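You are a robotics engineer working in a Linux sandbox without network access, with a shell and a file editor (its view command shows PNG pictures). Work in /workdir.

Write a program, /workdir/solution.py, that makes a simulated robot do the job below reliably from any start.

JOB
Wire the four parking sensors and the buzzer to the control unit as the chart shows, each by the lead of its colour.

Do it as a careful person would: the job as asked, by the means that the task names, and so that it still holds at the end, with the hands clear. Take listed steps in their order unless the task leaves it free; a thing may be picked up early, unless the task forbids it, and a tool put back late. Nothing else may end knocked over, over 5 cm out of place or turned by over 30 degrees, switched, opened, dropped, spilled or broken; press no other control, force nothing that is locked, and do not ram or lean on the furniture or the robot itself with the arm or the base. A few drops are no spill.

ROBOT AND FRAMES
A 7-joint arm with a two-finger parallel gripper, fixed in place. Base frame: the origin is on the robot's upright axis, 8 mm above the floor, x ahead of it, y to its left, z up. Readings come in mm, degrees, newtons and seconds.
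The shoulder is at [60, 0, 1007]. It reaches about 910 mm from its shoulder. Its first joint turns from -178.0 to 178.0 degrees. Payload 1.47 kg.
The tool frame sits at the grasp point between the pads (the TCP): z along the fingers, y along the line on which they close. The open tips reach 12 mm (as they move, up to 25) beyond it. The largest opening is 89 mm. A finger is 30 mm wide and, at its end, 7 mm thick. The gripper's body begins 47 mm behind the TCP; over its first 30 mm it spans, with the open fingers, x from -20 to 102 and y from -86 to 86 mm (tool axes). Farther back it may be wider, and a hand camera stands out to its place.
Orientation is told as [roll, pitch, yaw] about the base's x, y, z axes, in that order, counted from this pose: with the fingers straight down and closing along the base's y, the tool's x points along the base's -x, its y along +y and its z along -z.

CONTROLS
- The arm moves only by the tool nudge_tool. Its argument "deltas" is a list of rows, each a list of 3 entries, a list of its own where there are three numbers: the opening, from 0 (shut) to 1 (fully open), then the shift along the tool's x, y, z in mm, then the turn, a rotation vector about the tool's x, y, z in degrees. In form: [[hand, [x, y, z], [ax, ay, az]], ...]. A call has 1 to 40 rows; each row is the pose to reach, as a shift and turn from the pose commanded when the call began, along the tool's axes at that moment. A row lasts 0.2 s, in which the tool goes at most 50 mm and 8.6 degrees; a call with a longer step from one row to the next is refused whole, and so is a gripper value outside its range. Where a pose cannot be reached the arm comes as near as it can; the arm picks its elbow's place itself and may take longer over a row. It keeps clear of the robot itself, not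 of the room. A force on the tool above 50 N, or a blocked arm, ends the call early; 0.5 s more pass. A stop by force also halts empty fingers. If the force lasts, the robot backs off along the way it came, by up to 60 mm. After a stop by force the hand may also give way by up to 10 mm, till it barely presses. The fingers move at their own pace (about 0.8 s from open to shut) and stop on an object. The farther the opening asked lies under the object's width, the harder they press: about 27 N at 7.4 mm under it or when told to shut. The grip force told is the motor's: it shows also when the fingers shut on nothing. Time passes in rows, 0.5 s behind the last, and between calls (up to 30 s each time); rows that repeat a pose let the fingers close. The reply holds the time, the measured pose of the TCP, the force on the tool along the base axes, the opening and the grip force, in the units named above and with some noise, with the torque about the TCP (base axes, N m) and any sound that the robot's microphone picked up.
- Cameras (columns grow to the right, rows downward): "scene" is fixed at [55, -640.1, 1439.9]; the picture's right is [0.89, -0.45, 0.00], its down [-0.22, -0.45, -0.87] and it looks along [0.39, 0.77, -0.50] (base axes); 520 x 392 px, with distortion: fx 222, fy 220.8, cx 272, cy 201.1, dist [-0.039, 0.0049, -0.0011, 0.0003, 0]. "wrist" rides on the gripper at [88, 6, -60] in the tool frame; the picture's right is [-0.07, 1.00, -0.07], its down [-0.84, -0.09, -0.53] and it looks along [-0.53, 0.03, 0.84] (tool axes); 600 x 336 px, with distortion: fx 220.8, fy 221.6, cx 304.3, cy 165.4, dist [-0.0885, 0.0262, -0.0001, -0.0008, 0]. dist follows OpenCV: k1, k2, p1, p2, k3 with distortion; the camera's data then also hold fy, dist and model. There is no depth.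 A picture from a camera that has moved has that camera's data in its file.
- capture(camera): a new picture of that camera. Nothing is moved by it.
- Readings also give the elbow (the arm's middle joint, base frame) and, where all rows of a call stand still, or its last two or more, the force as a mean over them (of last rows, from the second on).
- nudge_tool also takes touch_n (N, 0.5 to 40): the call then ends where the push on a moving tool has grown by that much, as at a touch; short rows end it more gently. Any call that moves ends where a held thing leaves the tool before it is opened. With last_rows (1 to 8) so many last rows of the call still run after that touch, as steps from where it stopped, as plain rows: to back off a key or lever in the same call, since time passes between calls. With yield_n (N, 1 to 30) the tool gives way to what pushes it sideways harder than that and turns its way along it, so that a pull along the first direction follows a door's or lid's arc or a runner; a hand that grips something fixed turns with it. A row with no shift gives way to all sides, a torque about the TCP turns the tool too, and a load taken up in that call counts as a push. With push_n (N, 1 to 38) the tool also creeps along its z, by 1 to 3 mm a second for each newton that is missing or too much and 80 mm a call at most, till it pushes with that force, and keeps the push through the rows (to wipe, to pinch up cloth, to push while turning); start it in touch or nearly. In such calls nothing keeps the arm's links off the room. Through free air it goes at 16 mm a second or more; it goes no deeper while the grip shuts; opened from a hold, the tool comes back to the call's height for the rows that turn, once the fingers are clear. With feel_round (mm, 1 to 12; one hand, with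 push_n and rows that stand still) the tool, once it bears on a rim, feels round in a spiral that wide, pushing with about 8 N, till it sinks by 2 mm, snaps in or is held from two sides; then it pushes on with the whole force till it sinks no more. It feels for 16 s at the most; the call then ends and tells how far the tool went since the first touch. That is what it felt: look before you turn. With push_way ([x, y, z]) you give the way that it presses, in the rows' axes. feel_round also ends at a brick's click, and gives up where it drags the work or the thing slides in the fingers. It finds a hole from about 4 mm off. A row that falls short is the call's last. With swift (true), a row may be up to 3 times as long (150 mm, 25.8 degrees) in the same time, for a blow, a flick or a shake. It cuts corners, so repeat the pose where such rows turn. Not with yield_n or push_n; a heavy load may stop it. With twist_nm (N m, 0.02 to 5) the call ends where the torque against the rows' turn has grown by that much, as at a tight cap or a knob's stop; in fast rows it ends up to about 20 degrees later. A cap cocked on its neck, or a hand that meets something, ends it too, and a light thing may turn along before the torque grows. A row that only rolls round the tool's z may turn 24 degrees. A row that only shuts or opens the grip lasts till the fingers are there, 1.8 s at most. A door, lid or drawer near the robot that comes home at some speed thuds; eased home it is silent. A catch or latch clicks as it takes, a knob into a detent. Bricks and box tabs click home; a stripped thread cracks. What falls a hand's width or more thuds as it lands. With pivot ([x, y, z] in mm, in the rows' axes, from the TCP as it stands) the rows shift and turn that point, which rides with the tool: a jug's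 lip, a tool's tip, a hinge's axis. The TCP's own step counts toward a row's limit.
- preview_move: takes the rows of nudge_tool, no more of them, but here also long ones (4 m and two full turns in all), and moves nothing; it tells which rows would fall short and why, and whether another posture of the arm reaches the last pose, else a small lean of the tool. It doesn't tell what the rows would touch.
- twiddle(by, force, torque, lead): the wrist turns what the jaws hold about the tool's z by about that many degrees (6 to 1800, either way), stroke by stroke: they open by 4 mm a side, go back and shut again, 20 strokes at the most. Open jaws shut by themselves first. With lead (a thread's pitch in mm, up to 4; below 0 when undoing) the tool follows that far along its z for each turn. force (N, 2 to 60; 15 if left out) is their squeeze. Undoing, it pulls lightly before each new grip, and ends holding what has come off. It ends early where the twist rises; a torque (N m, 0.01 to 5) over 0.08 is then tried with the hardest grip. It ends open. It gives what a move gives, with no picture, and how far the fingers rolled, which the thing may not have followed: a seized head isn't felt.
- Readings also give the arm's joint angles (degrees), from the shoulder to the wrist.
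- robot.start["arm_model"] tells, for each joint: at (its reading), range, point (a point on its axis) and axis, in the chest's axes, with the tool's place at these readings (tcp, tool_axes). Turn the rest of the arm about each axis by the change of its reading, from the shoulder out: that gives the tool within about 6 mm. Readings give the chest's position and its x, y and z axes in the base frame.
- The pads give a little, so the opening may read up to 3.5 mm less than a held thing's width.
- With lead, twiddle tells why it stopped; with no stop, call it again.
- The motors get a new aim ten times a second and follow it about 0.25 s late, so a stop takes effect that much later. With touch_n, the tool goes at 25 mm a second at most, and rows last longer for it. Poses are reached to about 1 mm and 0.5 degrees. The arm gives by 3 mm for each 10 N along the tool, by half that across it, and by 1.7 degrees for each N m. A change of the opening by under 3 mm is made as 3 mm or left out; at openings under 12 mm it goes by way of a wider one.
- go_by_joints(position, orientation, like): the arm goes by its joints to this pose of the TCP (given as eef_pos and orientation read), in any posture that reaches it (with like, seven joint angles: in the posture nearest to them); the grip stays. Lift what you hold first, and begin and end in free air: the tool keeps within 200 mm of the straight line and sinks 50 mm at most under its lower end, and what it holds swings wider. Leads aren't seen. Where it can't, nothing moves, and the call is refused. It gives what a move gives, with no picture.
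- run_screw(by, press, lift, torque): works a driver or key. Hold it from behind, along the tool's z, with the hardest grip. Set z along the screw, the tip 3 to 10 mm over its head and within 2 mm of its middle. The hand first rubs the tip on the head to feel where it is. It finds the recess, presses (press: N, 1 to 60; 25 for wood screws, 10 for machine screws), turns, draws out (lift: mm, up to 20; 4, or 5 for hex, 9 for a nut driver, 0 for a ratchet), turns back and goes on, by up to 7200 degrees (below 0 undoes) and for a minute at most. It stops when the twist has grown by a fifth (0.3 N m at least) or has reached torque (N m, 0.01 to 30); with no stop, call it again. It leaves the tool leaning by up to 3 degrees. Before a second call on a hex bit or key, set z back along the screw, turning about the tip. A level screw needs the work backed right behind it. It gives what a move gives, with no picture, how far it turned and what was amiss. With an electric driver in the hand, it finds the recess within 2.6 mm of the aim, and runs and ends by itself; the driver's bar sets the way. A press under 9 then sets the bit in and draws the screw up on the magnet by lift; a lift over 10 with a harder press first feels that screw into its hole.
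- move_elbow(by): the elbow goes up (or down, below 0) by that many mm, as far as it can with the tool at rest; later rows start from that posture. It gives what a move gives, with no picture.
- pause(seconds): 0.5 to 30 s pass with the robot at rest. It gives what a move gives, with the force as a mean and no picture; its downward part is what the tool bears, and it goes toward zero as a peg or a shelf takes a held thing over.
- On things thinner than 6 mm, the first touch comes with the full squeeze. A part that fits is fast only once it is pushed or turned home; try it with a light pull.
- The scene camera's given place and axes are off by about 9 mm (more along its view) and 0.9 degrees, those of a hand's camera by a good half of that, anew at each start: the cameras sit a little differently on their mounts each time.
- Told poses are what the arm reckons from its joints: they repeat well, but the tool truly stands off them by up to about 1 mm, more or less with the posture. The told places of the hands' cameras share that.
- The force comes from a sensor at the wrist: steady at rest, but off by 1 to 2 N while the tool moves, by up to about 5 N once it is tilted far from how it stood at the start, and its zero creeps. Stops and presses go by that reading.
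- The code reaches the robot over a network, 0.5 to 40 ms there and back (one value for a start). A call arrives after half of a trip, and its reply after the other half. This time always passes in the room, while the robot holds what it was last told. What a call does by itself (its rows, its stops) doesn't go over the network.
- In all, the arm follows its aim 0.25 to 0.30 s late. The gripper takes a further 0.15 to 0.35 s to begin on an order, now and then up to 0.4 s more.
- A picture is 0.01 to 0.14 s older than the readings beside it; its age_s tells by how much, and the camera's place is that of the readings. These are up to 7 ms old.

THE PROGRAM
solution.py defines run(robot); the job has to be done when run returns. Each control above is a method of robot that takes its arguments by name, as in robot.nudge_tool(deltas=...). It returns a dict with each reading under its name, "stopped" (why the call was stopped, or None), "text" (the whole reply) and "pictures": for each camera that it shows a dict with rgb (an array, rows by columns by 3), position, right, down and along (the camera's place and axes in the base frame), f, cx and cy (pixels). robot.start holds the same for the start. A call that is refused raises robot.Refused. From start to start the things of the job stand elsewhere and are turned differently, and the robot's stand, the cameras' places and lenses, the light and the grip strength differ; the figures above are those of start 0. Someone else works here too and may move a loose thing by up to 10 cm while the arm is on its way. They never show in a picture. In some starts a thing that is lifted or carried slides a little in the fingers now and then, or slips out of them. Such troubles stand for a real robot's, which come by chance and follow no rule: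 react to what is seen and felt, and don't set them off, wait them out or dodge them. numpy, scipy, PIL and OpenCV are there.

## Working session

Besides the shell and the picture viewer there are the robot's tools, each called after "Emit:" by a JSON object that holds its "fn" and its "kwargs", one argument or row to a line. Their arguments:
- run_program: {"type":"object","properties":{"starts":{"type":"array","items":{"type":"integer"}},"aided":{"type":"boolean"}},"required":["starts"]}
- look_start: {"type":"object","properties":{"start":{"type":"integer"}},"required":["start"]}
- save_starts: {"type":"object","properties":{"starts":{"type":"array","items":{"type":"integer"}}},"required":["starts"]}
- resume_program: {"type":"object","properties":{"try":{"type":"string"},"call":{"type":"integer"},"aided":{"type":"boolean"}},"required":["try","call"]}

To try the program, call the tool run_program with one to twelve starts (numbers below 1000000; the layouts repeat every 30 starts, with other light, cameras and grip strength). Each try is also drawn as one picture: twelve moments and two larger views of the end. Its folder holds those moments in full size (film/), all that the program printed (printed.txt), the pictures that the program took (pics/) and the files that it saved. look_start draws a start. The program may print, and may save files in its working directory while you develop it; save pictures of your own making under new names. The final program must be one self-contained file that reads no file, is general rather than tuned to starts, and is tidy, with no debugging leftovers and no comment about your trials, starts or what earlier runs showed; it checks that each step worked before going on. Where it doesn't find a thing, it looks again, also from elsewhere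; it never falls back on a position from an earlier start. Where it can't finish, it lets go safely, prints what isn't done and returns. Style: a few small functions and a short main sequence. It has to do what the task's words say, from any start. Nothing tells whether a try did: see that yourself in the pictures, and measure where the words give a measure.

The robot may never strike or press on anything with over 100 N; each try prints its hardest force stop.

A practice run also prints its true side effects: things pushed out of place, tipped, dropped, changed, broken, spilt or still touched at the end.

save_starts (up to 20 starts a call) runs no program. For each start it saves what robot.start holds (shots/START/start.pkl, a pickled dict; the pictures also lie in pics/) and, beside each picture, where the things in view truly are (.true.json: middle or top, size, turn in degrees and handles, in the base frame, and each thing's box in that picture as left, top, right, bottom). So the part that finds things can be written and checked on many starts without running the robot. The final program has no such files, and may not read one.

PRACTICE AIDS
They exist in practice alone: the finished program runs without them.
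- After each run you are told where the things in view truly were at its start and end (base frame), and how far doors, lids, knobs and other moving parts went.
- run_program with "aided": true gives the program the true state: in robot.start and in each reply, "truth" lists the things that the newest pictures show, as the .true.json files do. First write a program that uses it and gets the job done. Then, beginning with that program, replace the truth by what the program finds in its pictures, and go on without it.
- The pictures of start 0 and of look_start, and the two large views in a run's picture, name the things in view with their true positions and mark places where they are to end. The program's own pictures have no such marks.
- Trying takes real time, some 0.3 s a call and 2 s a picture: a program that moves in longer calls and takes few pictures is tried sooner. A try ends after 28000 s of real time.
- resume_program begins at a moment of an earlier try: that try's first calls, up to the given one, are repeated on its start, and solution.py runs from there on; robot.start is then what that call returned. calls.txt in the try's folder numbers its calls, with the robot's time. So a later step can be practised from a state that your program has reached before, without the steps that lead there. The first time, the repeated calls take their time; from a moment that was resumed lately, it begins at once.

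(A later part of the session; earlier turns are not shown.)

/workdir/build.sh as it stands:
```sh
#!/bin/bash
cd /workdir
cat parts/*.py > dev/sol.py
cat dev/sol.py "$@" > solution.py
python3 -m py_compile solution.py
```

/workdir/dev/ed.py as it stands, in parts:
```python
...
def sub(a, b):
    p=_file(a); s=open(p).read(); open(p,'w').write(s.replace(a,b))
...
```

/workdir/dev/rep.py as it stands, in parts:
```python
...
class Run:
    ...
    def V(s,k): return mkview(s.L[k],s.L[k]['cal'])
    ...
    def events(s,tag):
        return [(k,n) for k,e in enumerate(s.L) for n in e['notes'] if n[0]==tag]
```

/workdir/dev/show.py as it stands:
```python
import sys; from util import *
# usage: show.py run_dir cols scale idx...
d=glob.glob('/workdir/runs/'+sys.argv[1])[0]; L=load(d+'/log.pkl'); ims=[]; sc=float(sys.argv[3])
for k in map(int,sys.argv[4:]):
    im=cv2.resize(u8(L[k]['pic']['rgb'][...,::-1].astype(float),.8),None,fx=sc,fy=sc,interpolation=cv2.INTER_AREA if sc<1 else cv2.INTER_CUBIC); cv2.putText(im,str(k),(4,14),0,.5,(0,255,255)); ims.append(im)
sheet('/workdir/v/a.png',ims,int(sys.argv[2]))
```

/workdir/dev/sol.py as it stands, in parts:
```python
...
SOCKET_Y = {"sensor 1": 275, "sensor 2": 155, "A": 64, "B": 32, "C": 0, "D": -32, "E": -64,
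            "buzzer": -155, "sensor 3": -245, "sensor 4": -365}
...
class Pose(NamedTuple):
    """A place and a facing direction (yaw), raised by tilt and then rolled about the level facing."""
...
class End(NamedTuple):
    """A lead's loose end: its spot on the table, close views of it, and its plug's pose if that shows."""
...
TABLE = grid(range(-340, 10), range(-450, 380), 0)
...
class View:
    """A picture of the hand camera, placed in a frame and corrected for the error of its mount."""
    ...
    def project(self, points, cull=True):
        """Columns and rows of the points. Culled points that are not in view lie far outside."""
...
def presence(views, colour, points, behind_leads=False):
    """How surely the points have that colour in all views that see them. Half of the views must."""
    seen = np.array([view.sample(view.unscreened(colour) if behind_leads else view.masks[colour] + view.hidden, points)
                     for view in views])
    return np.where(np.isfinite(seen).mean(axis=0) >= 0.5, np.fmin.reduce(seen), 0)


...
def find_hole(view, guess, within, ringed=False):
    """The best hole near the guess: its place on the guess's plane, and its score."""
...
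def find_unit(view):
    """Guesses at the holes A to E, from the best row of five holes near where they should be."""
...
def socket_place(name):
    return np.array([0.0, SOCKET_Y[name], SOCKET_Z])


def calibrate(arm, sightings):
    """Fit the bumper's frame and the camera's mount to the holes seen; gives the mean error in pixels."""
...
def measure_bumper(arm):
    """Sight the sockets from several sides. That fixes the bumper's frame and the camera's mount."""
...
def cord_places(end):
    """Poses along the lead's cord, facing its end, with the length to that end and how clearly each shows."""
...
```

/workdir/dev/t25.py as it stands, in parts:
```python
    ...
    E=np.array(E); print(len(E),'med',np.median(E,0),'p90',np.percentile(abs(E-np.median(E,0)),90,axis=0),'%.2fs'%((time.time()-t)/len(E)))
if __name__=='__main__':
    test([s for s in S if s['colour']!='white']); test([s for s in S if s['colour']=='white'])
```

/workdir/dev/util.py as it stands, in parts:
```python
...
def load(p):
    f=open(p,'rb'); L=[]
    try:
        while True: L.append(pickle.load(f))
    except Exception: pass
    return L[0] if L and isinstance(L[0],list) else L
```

```bash
cd /workdir; cat parts/30_bumper.py parts/35_holes.py parts/40_chart.py parts/50_plugs.py
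```

```text
# ---------------------------------------------------------------- the bumper and its sockets

def bumper_pattern():
    """Points on the bumper's light parts (unit, sensors, labels) and on the black round them."""
    sensors = np.array([y for name, y in SOCKET_Y.items() if name.startswith("sensor")])
    beside = np.add.outer(sensors, [-38, 38]).ravel()
    light = np.vstack([cloud(0, range(-70, 71, 28), [30, 52]), cloud([4, 10], sensors, 54),
                       cloud(45, sensors, [83, 89]), cloud(-25, range(-380, 300, 130), 0)])
    dark = np.vstack([cloud(0, SOCKET_Y["buzzer"], [20, 45]), cloud(45, beside, [20, 86]),
                      cloud(45, range(-360, 300, 90), 116)])
    return np.vstack([light, dark]), np.r_[np.ones(len(light)), np.zeros(len(dark))]


def correlation(values, pattern):
    """Correlation of each row of values with the pattern; it shrinks as more values are missing."""
    seen = ~np.isnan(values)
    count = np.maximum(seen.sum(-1, keepdims=True), 1)
    values = np.nan_to_num(values)
    a = (values - values.sum(-1, keepdims=True) / count) * seen
    b = (pattern - (pattern * seen).sum(-1, keepdims=True) / count) * seen
    spread = ((a * a).sum(-1) + 0.02 * len(pattern)) * pattern.var() * len(pattern)
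    return (a * b).sum(-1) / np.sqrt(spread)


def match_bumper(view, shoulder):
    """How well the bumper's pattern fits this view (placed in the base frame) at best, and where."""
    points, pattern = bumper_pattern()
    cell, half = 4, 1400
    span = np.arange(-half, half, cell)
    heights, layer = np.unique(points[:, 2], return_inverse=True)
    image = np.log(cv2.GaussianBlur(view.grey, (0, 0), 2) + 8)
    maps = np.stack([view.sample(image, grid(span, span, BENCH_HEIGHT + z)) for z in heights], -1)

    def best(centres, yaw):
        cells = np.rint((centres[:, None] + points @ turn("z", yaw).T + half) / cell).astype(int)
        scores = correlation(maps[cells[..., 0], cells[..., 1], layer], pattern)
        return scores.max(), Pose(centres[scores.argmax()], yaw)

    centres = cloud(span[::2], span[::2], BENCH_HEIGHT)[np.isfinite(maps[::2, ::2]).any(-1).ravel()]
    centres = centres[np.abs(np.linalg.norm((centres - shoulder)[:, :2], axis=1) - 620) < 240]
    fits = []
    for yaw in np.arange(-180, 180, 2.0):
        near = centres[np.abs(wrap(heading(centres - shoulder) - yaw)) < 60]
        if len(near):
            around = best(near, yaw)[1].p + cloud(range(-6, 7, 2), range(-6, 7, 2), 0)
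            fits += [best(around, yaw + more) for more in (-0.67, 0.0, 0.67)]
    return max(fits, key=lambda fit: fit[0], default=(0.0, None))



def hole_scores(view, centre, half_y, half_z, ringed=False):
    """Places on the upright plane round centre, and how much each looks like a socket's hole."""
    cell, margin = 0.5, 11
    places = centre + grid(0, *(np.arange(-half / cell - margin, half / cell + margin + 1) * cell
                                for half in (half_y, half_z)))
    radius = np.hypot(*np.mgrid[-margin:margin + 1, -margin:margin + 1]) * cell
    pattern = np.exp(-((radius - 3.2) / 1.1) ** 2) if ringed else np.tanh((radius - 2.6) / 1.2)
    face = view.sample(np.log(view.grey + 12), places)
    scores = cv2.matchTemplate(np.nan_to_num(face), pattern.astype(np.float32), cv2.TM_CCOEFF_NORMED)
    inner = np.s_[margin:-margin, margin:-margin]
    return places[inner], scores * ndimage.minimum_filter(np.isfinite(face), 2 * margin + 1)[inner]


def find_hole(view, guess, within, ringed=False):
    """The best hole near the guess: its place on the guess's plane, and its score."""
    places, scores = hole_scores(view, guess, within + 2, within + 2, ringed)
    i, j = np.unravel_index(scores[4:-4, 4:-4].argmax(), np.subtract(scores.shape, 8))
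    peak = np.s_[i:i + 9, j:j + 9]
    weights = over(scores[peak], scores[i + 4, j + 4] - 0.15)
    return np.average(places[peak].reshape(-1, 3), axis=0, weights=weights.ravel()), scores[i + 4, j + 4]


def find_unit(view):
    """Guesses at the holes A to E, from the best row of five holes near where they should be."""
    fits = []
    for x in range(-48, 49, 6):
        places, scores = hole_scores(view, np.array([x, 0, SOCKET_Z]), 130, 70)
        scores = ndimage.gaussian_filter(ndimage.maximum_filter(scores, (5, 11)), 2)
        row = np.array([scores[first:len(scores) - 256 + first] for first in range(0, 257, 64)])
        row = row.mean(axis=0) + row.min(axis=0)
        fits.append((row.max(), places[128:].reshape(-1, 3)[row.argmax()]))
    middle = max(fits, key=lambda fit: fit[0])[1]
    return {name: middle + SOCKET_Y[name] * Y for name in "ABCDE"}


def socket_place(name):
    return np.array([0.0, SOCKET_Y[name], SOCKET_Z])


def calibrate(arm, sightings):
    """Fit the bumper's frame and the camera's mount to the holes seen; gives the mean error in pixels."""
    def placed(values):
        return Pose(arm.frame.p + values[:3], arm.frame.yaw + values[3]), values[4:]

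    def errors(values):
        pixels = [View(picture, *placed(values)).project(place) - pixel for picture, place, pixel in sightings]
        return np.r_[np.ravel(pixels), values[4:] / [10, 10, 12, 1.2, 1.2, 1.2]]

    fit = least_squares(errors, np.r_[np.full(4, 0.5), arm.mount], loss="soft_l1", f_scale=0.8)
    arm.frame, arm.mount = placed(fit.x)
    return np.abs(fit.fun[:-6]).mean()


def spot_bumper(arm):
    """Look round for the bumper and take its rough frame."""
    arm.frame, arm.mount, best = BASE, np.zeros(6), (0.0, None)
    shoulder, lookout = arm.shoulder, [370, 0, 95]
    ahead, side = heading(arm.pose.p - shoulder), np.sign(arm.state["joint angles"][6])
    if arm.pose.p[2] < shoulder[2] - 40:
        arm.reach(arm.pose._replace(p=Pose(shoulder, ahead).at(lookout)))
    for swing, enough in ((0, 0.75), (-50, 0.75), (50, 0.6), (-100, 0.6), (100, 0.6)):
        bearing = ahead + swing * np.sign(ahead)
        if arm.swing(Pose(Pose(shoulder, bearing).at(lookout), bearing + 22 * side, 8)):
            best = max(best, match_bumper(arm.look(), shoulder), key=lambda fit: fit[0])
        if best[0] > enough:
            break
    if best[0] < 0.5:
        raise Trouble("the bumper is not in sight")
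    arm.frame = best[1]
    front = arm.look_at([0, -45, SOCKET_Z], [-250, -45, 420])
    match, frame = match_bumper(View(front.picture, BASE, arm.mount), shoulder)
    note("bumper", best[0], match)
    if match < 0.6:
        raise Trouble("the bumper is not where it seemed")
    arm.frame = frame


def measure_bumper(arm):
    """Sight the sockets from several sides. That fixes the bumper's frame and the camera's mount."""
    sightings = []
    for y, eye, facing in ((0, [-175, 0, 200], 0), (0, [-140, 110, 170], -60), (0, [-150, -30, 220], 180),
                           (0, [-140, -110, 170], 60), (-285, [-160, -270, 170], 0), (195, [-160, 180, 170], 0)):
        view = arm.look_at([0, y, SOCKET_Z], eye + arm.dice.uniform(-12, 12, 3), facing)
        near = {name: socket_place(name) for name in SOCKET_Y if abs(SOCKET_Y[name] - eye[1]) < 120}
        holes = {name: find_hole(view, guess, 6, name == "buzzer")
                 for name, guess in (near if y else find_unit(view)).items()}
        sightings += [(view.picture, socket_place(name), view.project(place))
                      for name, (place, score) in holes.items() if score > 0.75]
        if len(sightings) < 5 or calibrate(arm, sightings) > 1.0:
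            raise Trouble("the sockets can't be made out")


# ---------------------------------------------------------------- the chart

def glyph(sign, width, height):
    """A dark sign of this size with a light border."""
    ink = cv2.putText(np.zeros((140, 140), np.uint8), sign, (20, 115), cv2.FONT_HERSHEY_SIMPLEX, 4, 255, 11)
    if sign == "1":
        cv2.line(ink, (40, 115), (88, 115), 255, 11)
    left, top, wide, high = cv2.boundingRect(ink)
    ink = cv2.resize(ink[top:top + high, left:left + wide], (width, height), interpolation=cv2.INTER_AREA)
    return -cv2.GaussianBlur(np.pad(ink, 2).astype(np.float32), (0, 0), 1)


def read_signs(sheet, places, glyphs):
    """A different one of the named glyphs for each place on the sheet, and the worst match."""
    patches = [cv2.getRectSubPix(sheet, (max(g.shape[1] for g in glyphs.values()) + 6, 38), place)
               for place in places]
    scores = np.array([[cv2.matchTemplate(patch, pattern, cv2.TM_CCOEFF_NORMED).max()
                        for pattern in glyphs.values()] for patch in patches])
    rows, picks = linear_sum_assignment(scores, maximize=True)
    return [list(glyphs)[pick] for pick in picks], scores[rows, picks].min()


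def chart_rows(view):
    """The two sockets for each colour, or None if the chart can't be read. White gets the two left over."""
    sheet = view.colours(EASEL.at(grid(0, range(300, -220, -1), range(60, -230, -1)))).swapaxes(0, 1)
    sheet = np.nan_to_num(sheet / np.nanmedian(sheet[50:240, 100:440], axis=(0, 1)), nan=1.0)
    bars = [cv2.minMaxLoc(cv2.blur(mask, (180, 9))) for mask in tint_masks(sheet).values()]
    middles, grey = np.array([bar[3] for bar in bars], float), sheet.mean(axis=2)
    last_signs = {f"sensor {n}": glyph(n, 10, 14) for n in "1234"} | {"buzzer": glyph("R", 15, 17)}
    devices, first = read_signs(grey, middles + [-104, -7], last_signs)
    ports, second = read_signs(grey, middles + [118, -7], {port: glyph(port, 22, 26) for port in "ABCDE"})
    if min(first, second, *(bar[1] for bar in bars)) < 0.45:
        return None
    return dict(zip([*TINTS, "white"], [*map(set, zip(devices, ports)), set(SOCKET_Y) - {*devices, *ports}]))


# ---------------------------------------------------------------- finding plugs

def look_down(arm, aim=-150):
    """Two pictures of the table's whole width, each time from slightly other places."""
    x, jitter = np.clip(arm.shoulder[0] + 420, -150, -25), arm.dice.uniform(-1, 1, 3) * [15, 30, 15]
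    return [arm.look_at(jitter + [aim, y, 0], jitter + [x, y, 440], 180, leeway=5)
            for y in sorted((70, -145), key=lambda y: abs(y - arm.pose.p[1]))]


def look_closely(arm, spot):
    """Three pictures of a spot on the table from round about."""
    above = np.array([min(spot[0], -70), spot[1], 215])
    return [arm.look_at(spot, above + [x, y, 0], leeway=np.inf) for x, y in ((25, 75), (-85, 0), (25, -75))]


def loose_ends(views, colour, count):
    """The spots on the table under the lead's thickest loose parts, or else where it hangs over the edge."""
    space = TABLE[::2, ::2, None] + np.outer([12, 30, 48, 66], Z)
    x, _, z = np.moveaxis(space, -1, 0)
    thickness = cv2.GaussianBlur(presence(views, colour, space, behind_leads=True), (0, 0), 3) - z / 600
    thickness[(thickness > 0.1) & (thickness < 0.35) & (abs(x - TABLE_EDGE - 5) < 4)] = 0.35
    if colour == "white":
        thickness[x > -8 - 0.4 * z] = 0
    spots = []
    while len(spots) < count and thickness.max() > 0.1:
        note("end", colour, thickness.max(), space.reshape(-1, 3)[thickness.argmax()])
        spots.append(space.reshape(-1, 3)[thickness.argmax()] * [1, 1, 0])
        thickness[np.linalg.norm(TABLE[::2, ::2] - spots[-1], axis=-1) < 16] = 0
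    return spots


def seated(views, colour, socket):
    """How surely the views show a plug of this colour at the socket."""
    points = socket_place(socket) + cloud(range(-26, -5, 2), range(-4, 5, 2), 6)
    return np.nan_to_num(np.fmin.reduce([view.sample(view.masks[colour], points) for view in views])).mean()


def plug_pattern(yaw):
    """Weights for the maps at the heights of the body's top and of the boot; a plug adds up to 1."""
    x, y, _ = np.moveaxis(grid(range(-30, 31), range(-30, 31), 0) @ turn("z", yaw), -1, 0)
    beyond = np.maximum(abs(x) - BODY, abs(y) - HALF_PLUG)
    body, boot = beyond < -0.5, (abs(x + BODY + 7) < 7) & (abs(y) < 2.2)
    rim = (abs(beyond - 2.5) < 1.7) & ((x > 0) | (abs(y) > 5))
    return 0.7 * body / body.sum() - 0.45 * rim / rim.sum(), 0.3 * boot / boot.sum()


def find_plug(views, colour, spot):
    """The pose of the plug of this colour that lies on the table at the spot, or None."""
    area = spot + grid(range(-55, 56), range(-55, 56), 0)
    maps = np.float32(np.dstack([presence(views, colour, area + z * Z, behind_leads=True) for z in (14.5, 8.5)]))
    yaws = np.arange(-180, 180, 5)
    scores = np.array([cv2.matchTemplate(maps, np.float32(np.dstack(plug_pattern(yaw))), cv2.TM_CCORR) for yaw in yaws])
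    scores -= over(np.linalg.norm(area[30:-30, 30:-30] - spot, axis=-1), 10) / 80
    yaw, i, j = np.unravel_index(scores.argmax(), scores.shape)
    note("find", scores.max(), scores[yaw - 36].max())
    guess = Pose(area[i + 30, j + 30] + HALF_PLUG * Z, yaws[yaw])
    return fit_plug(views, colour, guess) if scores.max() > 0.42 else None


@cache
def plug_cores():
    """The corners of a plug's top face, body, boot and first bit of cord, each 2 mm inside its surface."""
    ring = np.array([2 * turn("x", angle) @ Y for angle in range(0, 360, 60)])
    body = cloud([2 - BODY, BODY - 2], *2 * [[2 - HALF_PLUG, HALF_PLUG - 2]])
    return body[1::2], body, np.vstack([ring - 12 * X, ring - 22 * X]), np.vstack([ring / 9 - 22 * X, ring / 9 - 34 * X])


def outline_gaps(view, plug, spin, pixels):
    """How far the pixels lie outside each part of a plug that is spun about its own axis."""
    scale = view.picture["f"] / ((plug.p - view.p) @ view.axes[:, 2])
    hulls = [ConvexHull(view.project(plug.at(core @ turn("x", spin)), cull=False), qhull_options="QJ").equations
             for core in plug_cores()]
    return np.array([(pixels @ hull[:, :2].T + hull[:, 2]).max(axis=1) for hull in hulls]) / scale - 2


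def outline_patch(view, colour, guess):
    """The pixels round a guessed plug that tell about its outline, and how surely they show it."""
    pixels = view.project(guess.p + cloud(range(-32, 33), range(-32, 33), 0) @ view.axes.T, cull=False)
    gaps = np.min([outline_gaps(view, plug, 0, pixels)[:3] for plug in (guess, guess.reversed())], axis=(0, 1))
    seen = ndimage.map_coordinates(view.unscreened(colour), pixels.T[::-1], order=1, cval=np.nan)
    deep_inside = ndimage.minimum_filter(seen.reshape(65, 65) > 0.5, 5).ravel()
    telling = np.isfinite(seen) & (gaps < 4.5) & ~deep_inside
    return view, pixels[telling], seen[telling]


def fit_plug(views, colour, guess):
    """The pose near the guess, either way round, whose outline fits the views; None if none does.

    A plug mostly lies flat, but its cord can hold it tilted or on an edge. Shaded white may not show.
    """
    patches = [outline_patch(view, colour, guess) for view in views]

    def errors(values):
        plug, spin, swell = Pose(values[:3], *values[3:5]), values[5], values[6]
        lift = plug.at(plug_cores()[1] @ turn("x", spin))[:, 2].min() - 2
        misses = [[8 * swell, 5 * np.tanh(lift / 2), 2 * np.tanh(plug.tilt / 3)]]
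        for view, pixels, seen in patches:
            top, body, boot, cord = 0.5 - 0.5 * np.tanh(outline_gaps(view, plug, spin, pixels) - swell)
            whole = np.max([body, boot, cord], axis=0)
            shade = over(whole, np.max([top, boot, cord, seen], axis=0))
            misses.append(whole - seen - 0.75 * shade * (colour == "white"))
        return np.concatenate(misses)

    fits = [least_squares(errors, [*plug.p, plug.yaw, plug.tilt, spin, 0], partial(approx_fprime, f=errors, epsilon=0.01),
                          x_scale=[1, 1, 1, 4, 4, 12, 0.5], ftol=3e-3, max_nfev=12)
            for plug in (guess, guess.reversed()) for spin in (0, 40)]
    fit = min(fits, key=lambda fit: fit.cost)
    misfits = np.split(fit.fun[3:] ** 2, np.cumsum([len(seen) for _, _, seen in patches[:-1]]))
    misfit = max(misses.sum() / (len(misses) + 50) for misses in misfits)
    note("fit", misfit, fit.x)
    return Pose(fit.x[:3], wrap(fit.x[3]), fit.x[4]) if misfit < 0.13 else None
```

```bash
cd /workdir; python3 dev/lg.py '021_start12' | cut -c1-170; python3 dev/lg.py '021_start13' | cut -c1-170
```

```text
== 021_start12
 | TROUBLE the sockets can't be made out c22 | TROUBLE the sockets can't be made out c38
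462 #60 yellow D -20 102 <-21 101 -119 0.2 0> | MOVE 8 <-124 118 26 220> 13 4 -114 | LAY -70 100
574 #72 yellow D -74 90 <-75 91 9 -173 0.2 0> | MOVE 2.3 <-84 90 29 7 12 0> 27 15 4 -0 -22 | LAY -130 150
694 #84 green A -22 -162 <-22 -163 7 96> | MOVE 14 <-35 -168 31 18 24 0> 42 28 3 -0 -27 | LAY -90 -160 | TROUBLE stopped in row 1: the held thing l c439
744 #89 green A -16 -166 <-16 -166 87 0.2 0> | MOVE 8 <-68 -250 26 20> 13 4 106 | LAY -60 -200 | TROUBLE stopped in row 2: touch; the comma c467
797 #94 green A -16 -166 <-17 -166 87 0.2 0> | MOVE 8 <-92 -266 26 40> 13 4 132 | LAY -60 -200 | TROUBLE stopped in row 3: touch; the comma c498
851 #99 green A -16 -166 <-16 -166 87 0.5 0> | MOVE 7 <-72 -270 26 100> 13 4 112 | WIDTH 0 | ! c530
900 #104 green A -16 -168 <-17 -167 87 -0.5 0> | MOVE 9 <-102 -282 26 60> 13 4 134 | LAY -60 -200 | TROUBLE stopped in row 4: touch; the comma c558
952 #109 white C -298 <-298 8 -90 -0.6 0> | MOVE 4 <-295 8 37 -180 24 -0.6> 42 28 -9 -0 -27 | LAY -220 -0.4
1065 #121 green A -18 -170 <-18 -169 82> | MOVE 11 <-136 -338 26 80> 13 4 210 | LAY -60 -210 | TROUBLE stopped in row 5: touch; the comma c656
1120 #126 green A -28 -184 <-27 -182 70 0.1 0> | MOVE 9 <-82 -288 26 60> 13 4 104 | LAY -80 -210
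1244 #138 green A -40 -218 <-40 -219 50 0.2 0> | MOVE 5 <-48 -212 33 -40 24 0.2> 42 28 -1.0 -0 -27 | BLOCKED c754
1286 #143 green A -40 -218 <-39 -218 50 0.3 0> | MOVE 9 <-110 -264 26 200> 13 4 -70 | LAY -80 -310 | TROUBLE stopped in row 4: touch; the comma c784
1335 #148 green A -38 -216 <-36 -216 7 51 0.1 0> | MOVE 10 <-120 -279 28 210 12 0> 13 4 -76 | LAY -90 -230 | TROUBLE stopped in row 4: touch; the comma c815
1385 #153 green A -38 -214 <-36 -214 47> | MOVE 12 <-72 -252 26 40> 13 4 38 | LAY -80 -200 | TROUBLE stopped in row 4: touch; the comma c849
1435 #158 green A -36 -204 <-36 -204 54 -0.2 0> | MOVE 6 <-92 -248 26 20> 13 4 56 | LAY -80 -300 | TROUBLE stopped in row 3: touch; the comma c880
1485 #163 green A -32 -198 <-32 -200 55 0.2 0> | MOVE 9 <-56 -235 28 50 12 0> 13 4 42 | BLOCKED c909
1522 #168 green A -32 -198 <-32 -200 56 0.1 0> | MOVE 9 <-39 -204 30 56 6 -9> 27 15 4 0 -23 | LAY -83 -198
1567 #173 green A -78 -194 <-79 -195 73 -2.3 0> | g 1.6 <10 0> 27 | ih -0.3 0.3 -0.4 0 | SEATED 2=0.7
== 021_start13
286 #36 green s3 -38 -192 <-37 -195 97 0.9 0> | MOVE 5 <-70 -170 26 50> 13 4 46 | BLOCKED c185
330 #41 green s3 -38 -194 <-37 -195 97 0.9 0> | MOVE 5 <-86 -192 26 70> 13 4 62 | LAY -80 -230
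443 #53 blue E -240 -88 <-240 -88 79 0.2 0> | MOVE 0.5 <-239 -80 29 259 12 0> 27 15 4 -0 -23 | LAY -190 -90
681 #79 green A -38 -198 <-37 -199 82 0.8 0> | MOVE 6 <-74 -262 26 50> 13 4 66 | LAY -80 -230 | TROUBLE stopped in row 2: touch; the comma c433
804 #91 green A -38 -198 <-37 -199 82 0.8 0> | MOVE 6 <-82 -282 26 60> 13 4 84 | LAY -80 -230 | TROUBLE stopped in row 3: touch; the comma c507
857 #96 green A -38 -198 <-37 -199 82> | MOVE 10 <-52 -244 26 20> 13 4 46 | BLOCKED c538
907 #101 green A -38 -196 <-36 -196 80 0.6 0> | MOVE 11 <-46 -194 33 -10 24 0.6> 42 28 -1.0 -0 -27 | LAY -90 -170
1015 #113 green A -90 -168 <-89 -170 82 0.8 0> | g 1.6 <13 0> 27 | ih 0.5 0.4 0.3 1 | SEATED D=0.7 3=0.6 4=0.7
```

```bash
cd /workdir/dev; python3 show.py 021_start12 3 0.9 80 81 83 117 118 120 144 145 147; cd ..; sed -n '/^c43[0-9] /p;/^c46[0-9] /p;/^c49[3-9] /p' runs/021_start12/moves.txt | cut -c1-200
```

```text
c430 pause 0 695 <[-33.2 -265.9 112.8] [-90.0 -41.0 6.1]> [0.6 0.1 0.2] 16.6 [ -68   21   -2  115   45   66 -142]   
c432 nudge 3 698 <[-60.6 -266.2 160.8] [-90.0 -41.0 6.2]> [0.5 0.2 0.2] 16.6 [ -69   12   -3  119   43   70 -139]   
c433 go_by 0 705 <[-59.8 -167.4 159.8] [18.1 24.3 0.1]> [0.3 0.0 -0.1] 16.6 [-42  -8   1 147  17  18 152]   
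c434 nudge 4 706 <[-35.3 -169.0 86.1] [18.1 23.7 -0.2]> [0.1 0.0 -0.2] 16.6 [-41   8   2 143  32   7 139]   
c435 nudge 2 708 <[-35.4 -168.9 86.2] [18.1 23.7 -0.2]> [0.2 0.1 0.0] 41.9 [-41   8   2 143  32   7 139]   
c436 nudge 3 710 <[-35.0 -167.3 49.0] [18.2 23.9 0.4]> [0.1 0.1 0.0] 41.9 [-49  15  12 141  46   1 126]   
c437 nudge 5 712 <[-34.6 -167.5 30.9] [18.2 24.1 -0.4]> [0.3 0.2 0.4] 41.9 [-53  19  18 140  50  -3 121]   
c438 nudge 2 713 <[-34.4 -167.5 32.9] [18.1 24.3 -0.5]> [-1.4 -0.0 4.2] 28.5 [-53  18  18 140  50  -3 121]   
c439 nudge 6 716 <[-48.1 -168.2 37.7] [18.1 24.1 -0.5]> [0.1 -0.1 0.0] 0.0 [-55  16  20 143  52  -3 120]  stopped in row 1: the held thing left the tool; the commanded pose is  
c460 nudge 3 749 <[-60.3 -269.7 160.3] [-89.8 -41.0 7.8]> [0.3 0.6 -0.2] 16.6 [ -70   12   -2  119   43   70 -141]   
c461 go_by 0 755 <[-67.6 -249.5 160.2] [20.0 0.0 -0.2]> [0.4 0.1 -0.2] 16.6 [-46   1  -6 127   0  52 155]   
c462 nudge 4 756 <[-68.5 -249.9 80.3] [20.0 0.1 0.3]> [0.3 0.0 -0.3] 16.6 [-50  10  -1 132   1  39 154]   
c463 nudge 2 758 <[-68.5 -250.0 80.3] [20.0 0.2 0.3]> [0.2 0.2 0.0] 12.8 [-50  10  -2 132   1  39 154]   
c464 nudge 3 760 <[-68.3 -249.7 43.7] [20.0 -0.1 -0.1]> [0.1 0.0 0.1] 12.8 [-50  15  -2 132   1  33 155]   
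c465 nudge 5 762 <[-67.7 -249.8 25.6] [20.0 -0.1 -0.1]> [0.4 0.2 0.0] 12.8 [-50  17  -2 133   1  30 154]   
c466 nudge 2 763 <[-67.6 -250.0 25.7] [20.0 -0.1 -0.1]> [0.7 0.2 -0.1] 2.6 [-50  17  -2 132   1  30 154]   
c467 nudge 6 767 <[-67.3 -250.6 41.5] [19.9 -0.3 -0.1]> [3.6 -0.2 -5.2] 2.6 [-49  15  -3 132   1  33 154]  stopped in row 2: the force on the tool changed by as much as was aske 
c468 nudge 2 768 <[-67.7 -250.6 42.0] [19.9 -0.5 -0.1]> [5.9 -0.0 -5.5] 2.6 [-49  15  -3 132   1  33 154]  stopped in row 2: the force on the tool changed by as much as was aske 
c469 nudge 3 769 <[-68.5 -250.5 34.1] [19.9 -0.3 -0.1]> [2.8 0.1 -0.1] 2.9 [-49  16  -3 132   1  32 154]   
c493 nudge 2 810 <[-91.7 -265.8 80.2] [40.0 0.1 0.1]> [0.4 0.1 -0.4] 12.8 [-47   6  -7 136   2  38 132]   
c494 nudge 3 812 <[-91.6 -266.6 44.2] [40.0 -0.1 -0.5]> [0.3 0.0 -0.2] 12.8 [-46  11  -8 138   2  31 131]   
c495 nudge 2 813 <[-92.0 -265.5 43.5] [40.0 -0.0 0.2]> [0.4 -0.1 0.1] 12.8 [-47  12  -7 137   3  32 130]   
c496 nudge 5 815 <[-91.7 -265.9 25.6] [40.0 -0.0 0.2]> [0.3 0.0 -0.3] 12.8 [-47  14  -7 137   4  29 130]   
c497 nudge 2 816 <[-91.7 -266.6 25.7] [40.0 -0.0 0.2]> [0.1 0.1 -0.4] 2.9 [-47  14  -7 137   4  29 130]   
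c498 nudge 5 821 <[-90.4 -265.5 69.7] [40.0 -0.1 0.1]> [4.3 1.6 -4.2] 2.9 [-46   8  -8 136   2  36 131]  stopped in row 3: the force on the tool changed by as much as was aske 
c499 nudge 2 822 <[-90.3 -265.6 69.7] [40.0 -0.1 0.1]> [4.3 1.4 -4.1] 2.9 [-46   8  -8 136   2  36 131]   
```

View /workdir/v/a.png

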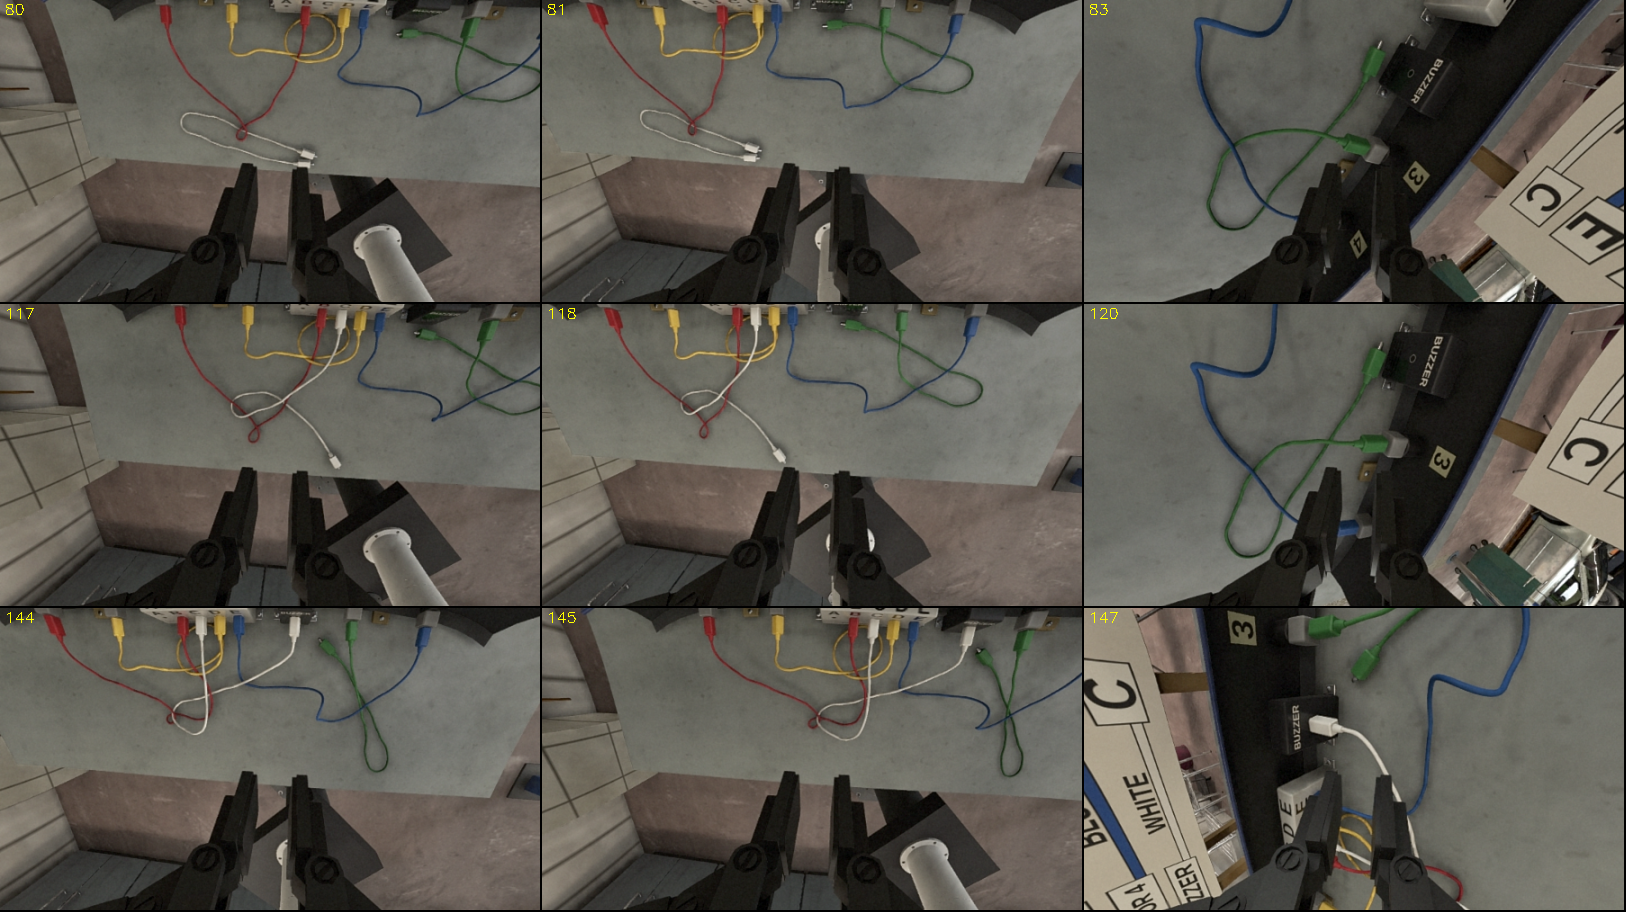

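```bash
cd /workdir/dev; head -12 ../runs/021_start12/log.txt | cut -c1-150; cat rep.py; python3 show.py 021_start12 3 0.9 2 3 4 7 8 9; grep -l "made out" ../runs/0[12][0-9]_start*/log.txt
```

```text
  22 #3 c13 bumper 0.74 0.81
  33 #6 c22 TROUBLE the sockets can't be made out
  44 #8 c29 bumper 0.81 0.81
  56 #11 c38 TROUBLE the sockets can't be made out
  65 #13 c45 bumper 0.83 0.81
 110 #22 c75 end red 0.73 [-166.0 126.0 12.0]
 110 #22 c75 end red 0.72 [-170.0 162.0 12.0]
 110 #22 c75 end yellow 0.65 [-20.0 102.0 12.0]
 110 #22 c75 end yellow 0.62 [-44.0 138.0 12.0]
 110 #22 c75 end green 0.64 [-20.0 -162.0 12.0]
 110 #22 c75 end green 0.61 [-100.0 -144.0 12.0]
 110 #22 c75 end blue 0.73 [-186.0 38.0 12.0]
from util import *
import sol, types, sys
from sol import *
sol.note=lambda *a: None
class Run:
    def __init__(s,name):
        s.L=load(glob.glob('/workdir/runs/'+name+'/log.pkl')[0])
        n=int(name.split('start')[1]); s.st=s.L[0].get('start') or pickle.load(open('/workdir/shots/%d/start.pkl'%n,'rb'))
    def V(s,k): return mkview(s.L[k],s.L[k]['cal'])
    def arm(s,k):
        a=Arm(types.SimpleNamespace(start=s.st)); a.frame=s.V(k).frame; a.mount=s.L[k]['cal'][2]; a.state=s.L[k]['state']; a.plugged=set(s.L[k].get('plugged',())); return a
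    def events(s,tag):
        return [(k,n) for k,e in enumerate(s.L) for n in e['notes'] if n[0]==tag]
../runs/021_start12/log.txt
```

View /workdir/v/a.png

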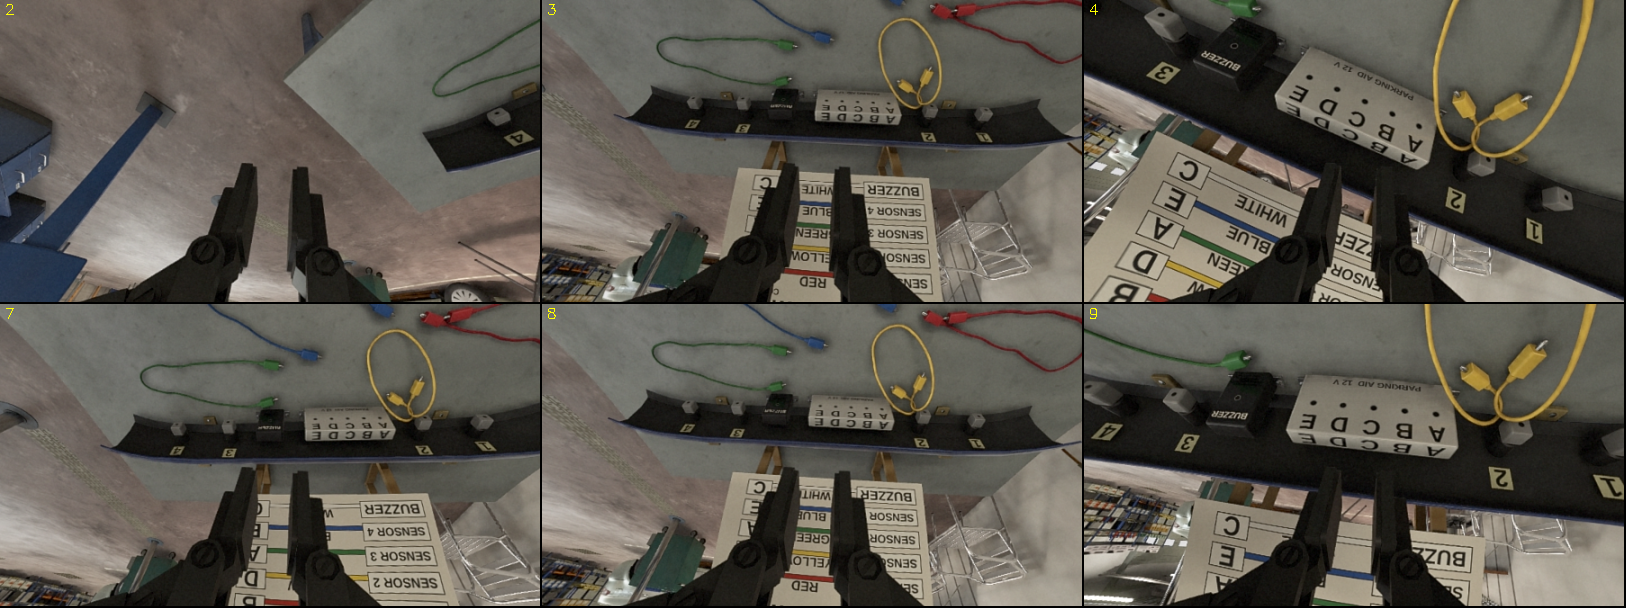

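```bash
cd /workdir/dev; cat > t32.py <<'EOF'
from rep import *
R=Run('021_start12')
for first in (4,9,14):
    arm=R.arm(first); S=[]
    for k in range(first,first+3):
        v=View(R.L[k]['pic'],arm.frame,arm.mount)
        g=find_unit(v); holes={n:find_hole(v,p,6) for n,p in g.items()}
        S+=[(v.picture,socket_place(n),v.project(p)) for n,(p,s) in holes.items() if s>0.75]
        e=calibrate(arm,S)
        print(k,np.round(g['C']),[round(float(s),2) for p,s in holes.values()],round(e,2),np.round(arm.mount,1),np.round(arm.frame.p,1),round(arm.frame.yaw,1))
EOF
python3 t32.py; python3 show.py 021_start12 3 0.9 6 11 16
```

```text
4 [ 6. -7. 47.] [0.99, 0.99, 0.99, 0.99, 0.98] 0.03 [-0.  0. -0.  0. -0. -0.] [ 554.3 -232.4  740.5] -47.7
5 [ 0. 14. 40.] [0.97, 0.98, 0.98, 0.99, 0.99] 0.05 [ 5.1  6.2  8.7 -0.6  0.2 -0.1] [ 568.2 -233.9  741.4] -47.4
6 [  0. -32.  47.] [0.98, 0.99, 0.99, 0.99, 0.31] 1.78 [ -0.8 -15.3  32.4   0.2  -0.2   1.7] [ 566.5 -252.5  711.9] -50.1
9 [ 6.  0. 46.] [0.99, 0.98, 0.99, 0.98, 0.99] 0.05 [-0.  -0.   0.  -0.  -0.1 -0.1] [ 555.3 -229.2  739.3] -47.6
10 [ 0. 11. 43.] [0.97, 0.98, 0.97, 0.99, 0.99] 0.06 [ 5.8  5.  10.  -0.5  0.2 -0.2] [ 568.7 -234.2  739.5] -47.4
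11 [ 0. 31. 46.] [0.32, 0.99, 0.99, 0.99, 0.98] 2.0 [-20.2 -25.2  29.6  -0.8  11.1  -4.8] [ 579.3 -230.3  704.6] -35.6
14 [12. -2. 44.] [0.99, 0.98, 0.98, 0.98, 0.98] 0.05 [-0.  -0.  -0.   0.  -0.  -0.1] [ 554.5 -232.9  740.4] -47.7
15 [ 0. 13. 40.] [0.96, 0.98, 0.99, 0.99, 0.99] 0.06 [ 5.2  6.7  8.3 -0.5  0.2 -0.1] [ 568.3 -233.7  741.6] -47.5
16 [ 0.  0. 44.] [0.99, 0.98, 0.98, 0.98, 0.97] 0.05 [ 5.   6.   8.8 -0.6  0.3 -0.2] [ 568.4 -233.9  741.1] -47.3
```

View /workdir/v/a.png

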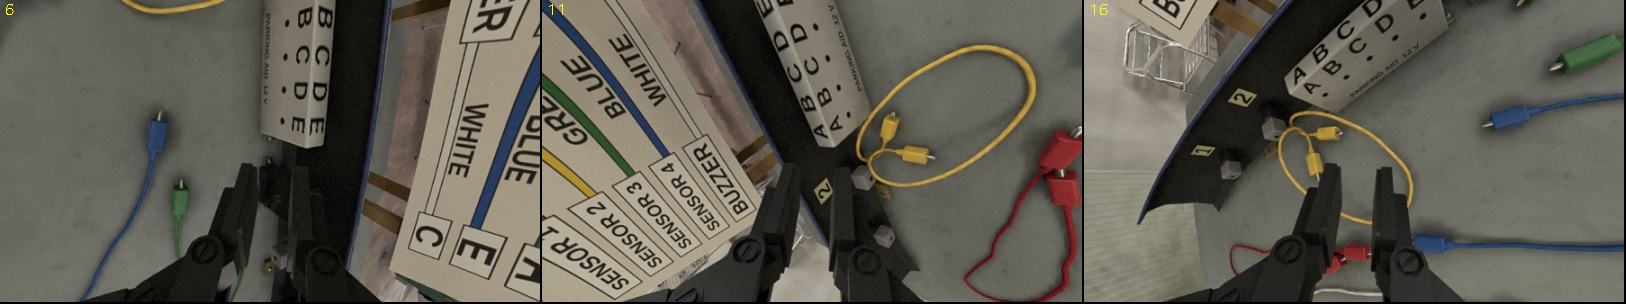

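```bash
cd /workdir/dev; cat > t33.py <<'EOF'
from rep import *
out=[]
for d in sorted(glob.glob('/workdir/runs/0[12][0-9]_start*')):
    name=d.split('/')[-1]
    if int(name[:3])<16 or int(name[:3])==19: continue
    try: R=Run(name)
    except Exception as e: continue
    ev=R.events('bumper')
    if not ev: continue
    first=ev[-1][0]+1
    arm=R.arm(first); S=[]; row=[]
    for k in range(first,first+4):
        v=View(R.L[k]['pic'],arm.frame,arm.mount)
        g=find_unit(v); holes={n:find_hole(v,p,6) for n,p in g.items()}
        S+=[(v.picture,socket_place(n),v.project(p)) for n,(p,s) in holes.items() if s>0.75]
        row.append('%d:%.0f'%(sum(s>.75 for p,s in holes.values()),max(np.abs(p-socket_place(n)).max() for n,(p,s) in holes.items() if s>.75)))
        e=calibrate(arm,S)
    out.append(name[:3]+'/'+name[9:]+' f%d '%R.L[0]['pic']['f']+' '.join(row))
print(' | '.join(out))
EOF
python3 t33.py
```

```text
020/1 f231 5:12 5:11 5:1 5:1 | 020/18 f234 5:6 5:10 5:1 5:0 | 020/23 f260 5:6 5:6 5:6 5:1 | 020/26 f236 5:36 5:9 5:2 5:1 | 020/3 f211 5:18 5:3 5:3 5:0 | 020/5 f254 5:4 5:5 5:4 5:1 | 020/7 f237 5:6 5:5 5:2 5:1 | 020/8 f264 5:4 5:5 5:1 5:1 | 021/10 f269 5:6 5:2 5:4 5:0 | 021/11 f269 5:2 5:6 5:3 5:1 | 021/12 f237 5:12 5:14 5:1 5:1 | 021/13 f210 5:12 5:3 5:1 5:1 | 021/14 f245 5:2 5:6 5:0 5:1 | 021/16 f251 5:6 5:0 5:2 5:0 | 021/23 f260 5:5 5:6 5:6 5:0 | 021/5 f254 5:4 5:5 5:4 5:1
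```

```bash
cd /workdir/dev; cat ed.py; python3 - <<'EOF'
from ed import *
sub('''    return places[inner], scores * ndimage.minimum_filter(np.isfinite(face), 2 * margin + 1)[inner]''',
'''    return places[inner], np.where(ndimage.minimum_filter(np.isfinite(face), 2 * margin + 1)[inner], scores, 0.55)''')
sub('''"""Places on the upright plane round centre, and how much each looks like a socket's hole."""''',
'''"""Places on the upright plane round centre, and how much each looks like a hole. Unseen ones may be one."""''')
sub('''        near = {name: socket_place(name) for name in SOCKET_Y if abs(SOCKET_Y[name] - eye[1]) < 120}
        holes = {name: find_hole(view, guess, 6, name == "buzzer")
                 for name, guess in (near if y else find_unit(view)).items()}''',
'''        near = {name: socket_place(name) for name in SOCKET_Y if abs(SOCKET_Y[name] - y) <= 130}
        holes = {name: find_hole(view, guess, 6 if y else 11, name == "buzzer")
                 for name, guess in (near if len(sightings) > 7 else find_unit(view)).items()}''')
EOF
cd ..; ./build.sh dev/h_log.py; cd dev; cat > t33.py <<'EOF'
from rep import *
out=[]
def go(R,first):
    arm=R.arm(first); ks=iter(range(first,first+6))
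    arm.look_at=lambda *a: View(R.L[next(ks)]['pic'],arm.frame,arm.mount)
    try: measure_bumper(arm)
    except Trouble as t: return str(t)
    last=R.L[25]['cal']
    return '%.2f %.2f'%(np.linalg.norm(arm.frame.p-last[0]),arm.frame.yaw-last[1])
for d in sorted(glob.glob('/workdir/runs/02[01]_start*')):
    name=d.split('/')[-1]; R=Run(name)
    out.append(name[9:]+': '+', '.join(go(R,k+1) for k,_ in R.events('bumper')))
print(' | '.join(out))
EOF
python3 t33.py; python3 t32.py | cut -c1-70
```

```text
import re, glob
def _file(key):
    fs=[f for f in glob.glob('/workdir/parts/*.py') if key in open(f).read()]; assert len(fs)==1, (key, fs); return fs[0]
def sub(a, b):
    p=_file(a); s=open(p).read(); open(p,'w').write(s.replace(a,b))
def fn(name, text):
    p=_file('def '+name+'('); s=open(p).read(); a=s.index('def '+name+'(')
    if s[a-1]==' ':
        a-=4; m=re.search(r'\n\n(?=    def |    @|\n)', s[a:])
    else: m=re.search(r'\n\n\n(?=def |class |# ---|[A-Z]|\Z)', s[a:])
    b=a+m.start() if m else len(s)-1
    open(p,'w').write(s[:a]+text.strip('\n')+s[b:] if text else s[:a]+s[b:].lstrip('\n'))
1: 0.01 0.01 | 18: 0.05 0.00 | 23: 0.02 0.00 | 26: 0.01 0.00 | 3: 0.01 0.00 | 5: 0.03 0.01 | 7: 0.03 -0.00 | 8: 0.01 0.01 | 10: 0.04 0.00 | 11: 0.05 -0.01 | 12: 0.26 -0.04, 0.39 0.05, 0.02 0.00 | 13: 0.04 -0.00 | 14: 0.02 -0.00 | 16: 0.02 -0.00 | 23: 0.02 -0.00 | 5: 0.01 0.01
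4 [ 6. -7. 47.] [0.99, 0.99, 0.99, 0.99, 0.98] 0.03 [-0.  0. -0.  0. -
5 [ 0. 14. 40.] [0.97, 0.98, 0.98, 0.99, 0.99] 0.05 [ 5.1  6.2  8.7 -0
6 [ 0.  0. 45.] [0.55, 0.98, 0.99, 0.99, 0.99] 0.06 [ 5.1  6.1  8.7 -0
9 [ 6.  0. 46.] [0.99, 0.98, 0.99, 0.98, 0.99] 0.05 [-0.  -0.   0.  -0
10 [ 0. 11. 43.] [0.97, 0.98, 0.97, 0.99, 0.99] 0.06 [ 5.8  5.  10.  -
11 [ 0. -0. 45.] [0.99, 0.99, 0.99, 0.98, 0.55] 0.06 [ 6.1  5.8  9.6 -
14 [12. -2. 44.] [0.99, 0.98, 0.98, 0.98, 0.98] 0.05 [-0.  -0.  -0.   
15 [ 0. 13. 40.] [0.96, 0.98, 0.99, 0.99, 0.99] 0.06 [ 5.2  6.7  8.3 -
16 [ 0.  0. 44.] [0.99, 0.98, 0.98, 0.98, 0.97] 0.05 [ 5.   6.   8.8 -
```

```bash
cd /workdir/dev; cat > t34.py <<'EOF'
from rep import *
import time
def cord_map(end):
    return np.max([presence(end.views, end.colour, TABLE[::2, ::2] + z * Z) - z / 200 for z in range(3, 46, 7)], axis=0)
def trace(end,cord):
    bends = np.arange(-24, 25, 8)
    start = end.plug or Pose(end.spot, 0)
    yaws = np.arange(170, 191, 10) if end.plug else np.arange(0, 360, 10)
    tracks, scores = np.array([[[*start.p[:2], start.yaw + yaw]] for yaw in yaws]), 0 * yaws
    ridge = cv2.GaussianBlur(cord, (0, 0), 0.9)
    for step in range(50):
        yaws = np.add.outer(tracks[:, -1, 2], bends)
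        xy = tracks[:, -1:, :2] + 5 * np.dstack([np.cos(np.radians(yaws)), np.sin(np.radians(yaws))])
        seen = ndimage.map_coordinates(ridge, (xy - TABLE[0, 0, :2]).T / 2, order=1).T
        scores = (scores[:, None] / 0.93 + np.minimum(seen, 0.7) - (bends / 50) ** 2).ravel()
        best = scores.argsort()[-3000:]
        tracks, scores = np.hstack([tracks[best // len(bends)], np.dstack([xy, yaws]).reshape(-1, 1, 3)[best]]), scores[best]
    return tracks[-1]
if __name__=='__main__':
  if not os.path.exists('cords.pkl'):
    out=[]
    for d in sorted(glob.glob('/workdir/runs/0[12][0-9]_start*')):
        name=d.split('/')[-1]
        if int(name[:3])<18: continue
        R=Run(name)
        for k,n in R.events('CONNECT'):
            if not any(m[0]=='pinch' for m in R.L[k]['notes']): continue
            plug=Pose(*n[4]) if isinstance(n[4],tuple) else None
            end=End(n[1],n[3],[R.V(j) for j in (k-2,k-1,k)],plug)
            out.append((name,k,end._replace(views=None),np.float32(cord_map(end)),[(p.p,l) for p,l,c in cord_places(end)]))
    pickle.dump(out,open('cords.pkl','wb'))
  out=pickle.load(open('cords.pkl','rb')); print(len(out))
  a=int(sys.argv[1]); tiles=[]
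  for name,k,end,cord,old in out[a:a+28]:
    t=time.time(); tr=trace(end,cord)
    im=cv2.cvtColor(cv2.resize((cord.clip(0,1)*255).astype(np.uint8),None,fx=2,fy=2),cv2.COLOR_GRAY2BGR)
    im=cv2.copyMakeBorder(im,150,150,150,150,0)
    px=lambda p:(int(p[1]+450+150),int(p[0]+340+150))
    for p in tr: cv2.circle(im,px(p),1,(0,0,255),-1)
    cv2.circle(im,px(end.spot),4,(0,255,0) if end.plug else (255,0,0),-1)
    u,v=px(end.spot); im=cv2.resize(im[v-150:v+150,u-150:u+150],(230,230),interpolation=cv2.INTER_AREA)
    cv2.putText(im,'%s/%s #%d %s'%(name[1:3],name[9:],k,end.colour[0]),(2,12),0,.4,(0,255,255)); cv2.rectangle(im,(0,0),(229,229),(90,90,90)); tiles.append(im)
  while len(tiles)%7: tiles.append(0*tiles[0])
  print(time.time()-t)
  cv2.imwrite('../v/a.png',np.vstack([np.hstack(tiles[i:i+7]) for i in range(0,len(tiles),7)]))
EOF
sed -i 's/^import time/import time, os/' t34.py; python3 t34.py 0
```

```text
Traceback (most recent call last):
  File "/workdir/dev/t34.py", line 25, in <module>
    R=Run(name)
  File "/workdir/dev/rep.py", line 7, in __init__
    s.L=load(glob.glob('/workdir/runs/'+name+'/log.pkl')[0])
             ~~~~~~~~~~~~~~~~~~~~~~~~~~~~~~~~~~~~~~~~~~~^^^
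IndexError: list index out of range
```

View /workdir/v/a.png

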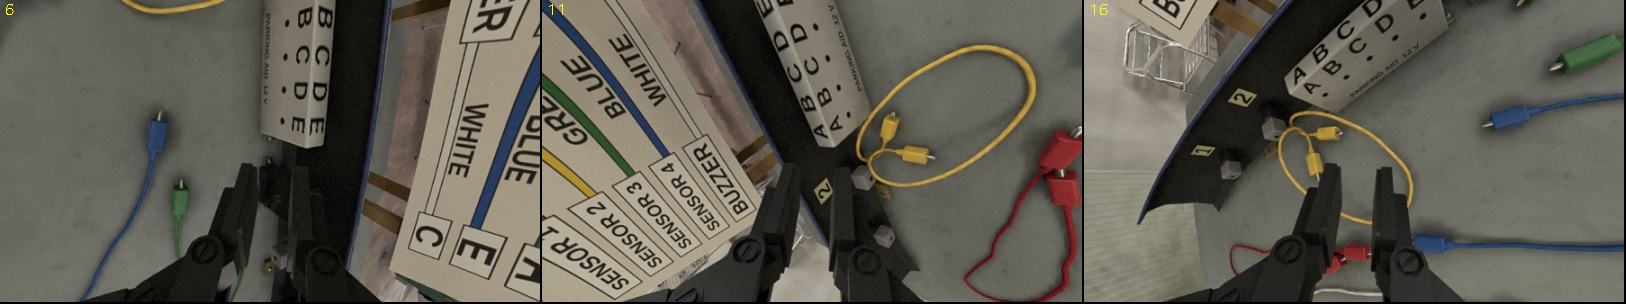

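```bash
cd /workdir/dev; sed -i "s/if int(name\[:3\])<18: continue/if int(name[:3])<18 or not os.path.exists(d+'\/log.pkl'): continue/" t34.py; python3 t34.py 0
```

```text
153
0.08919906616210938
```

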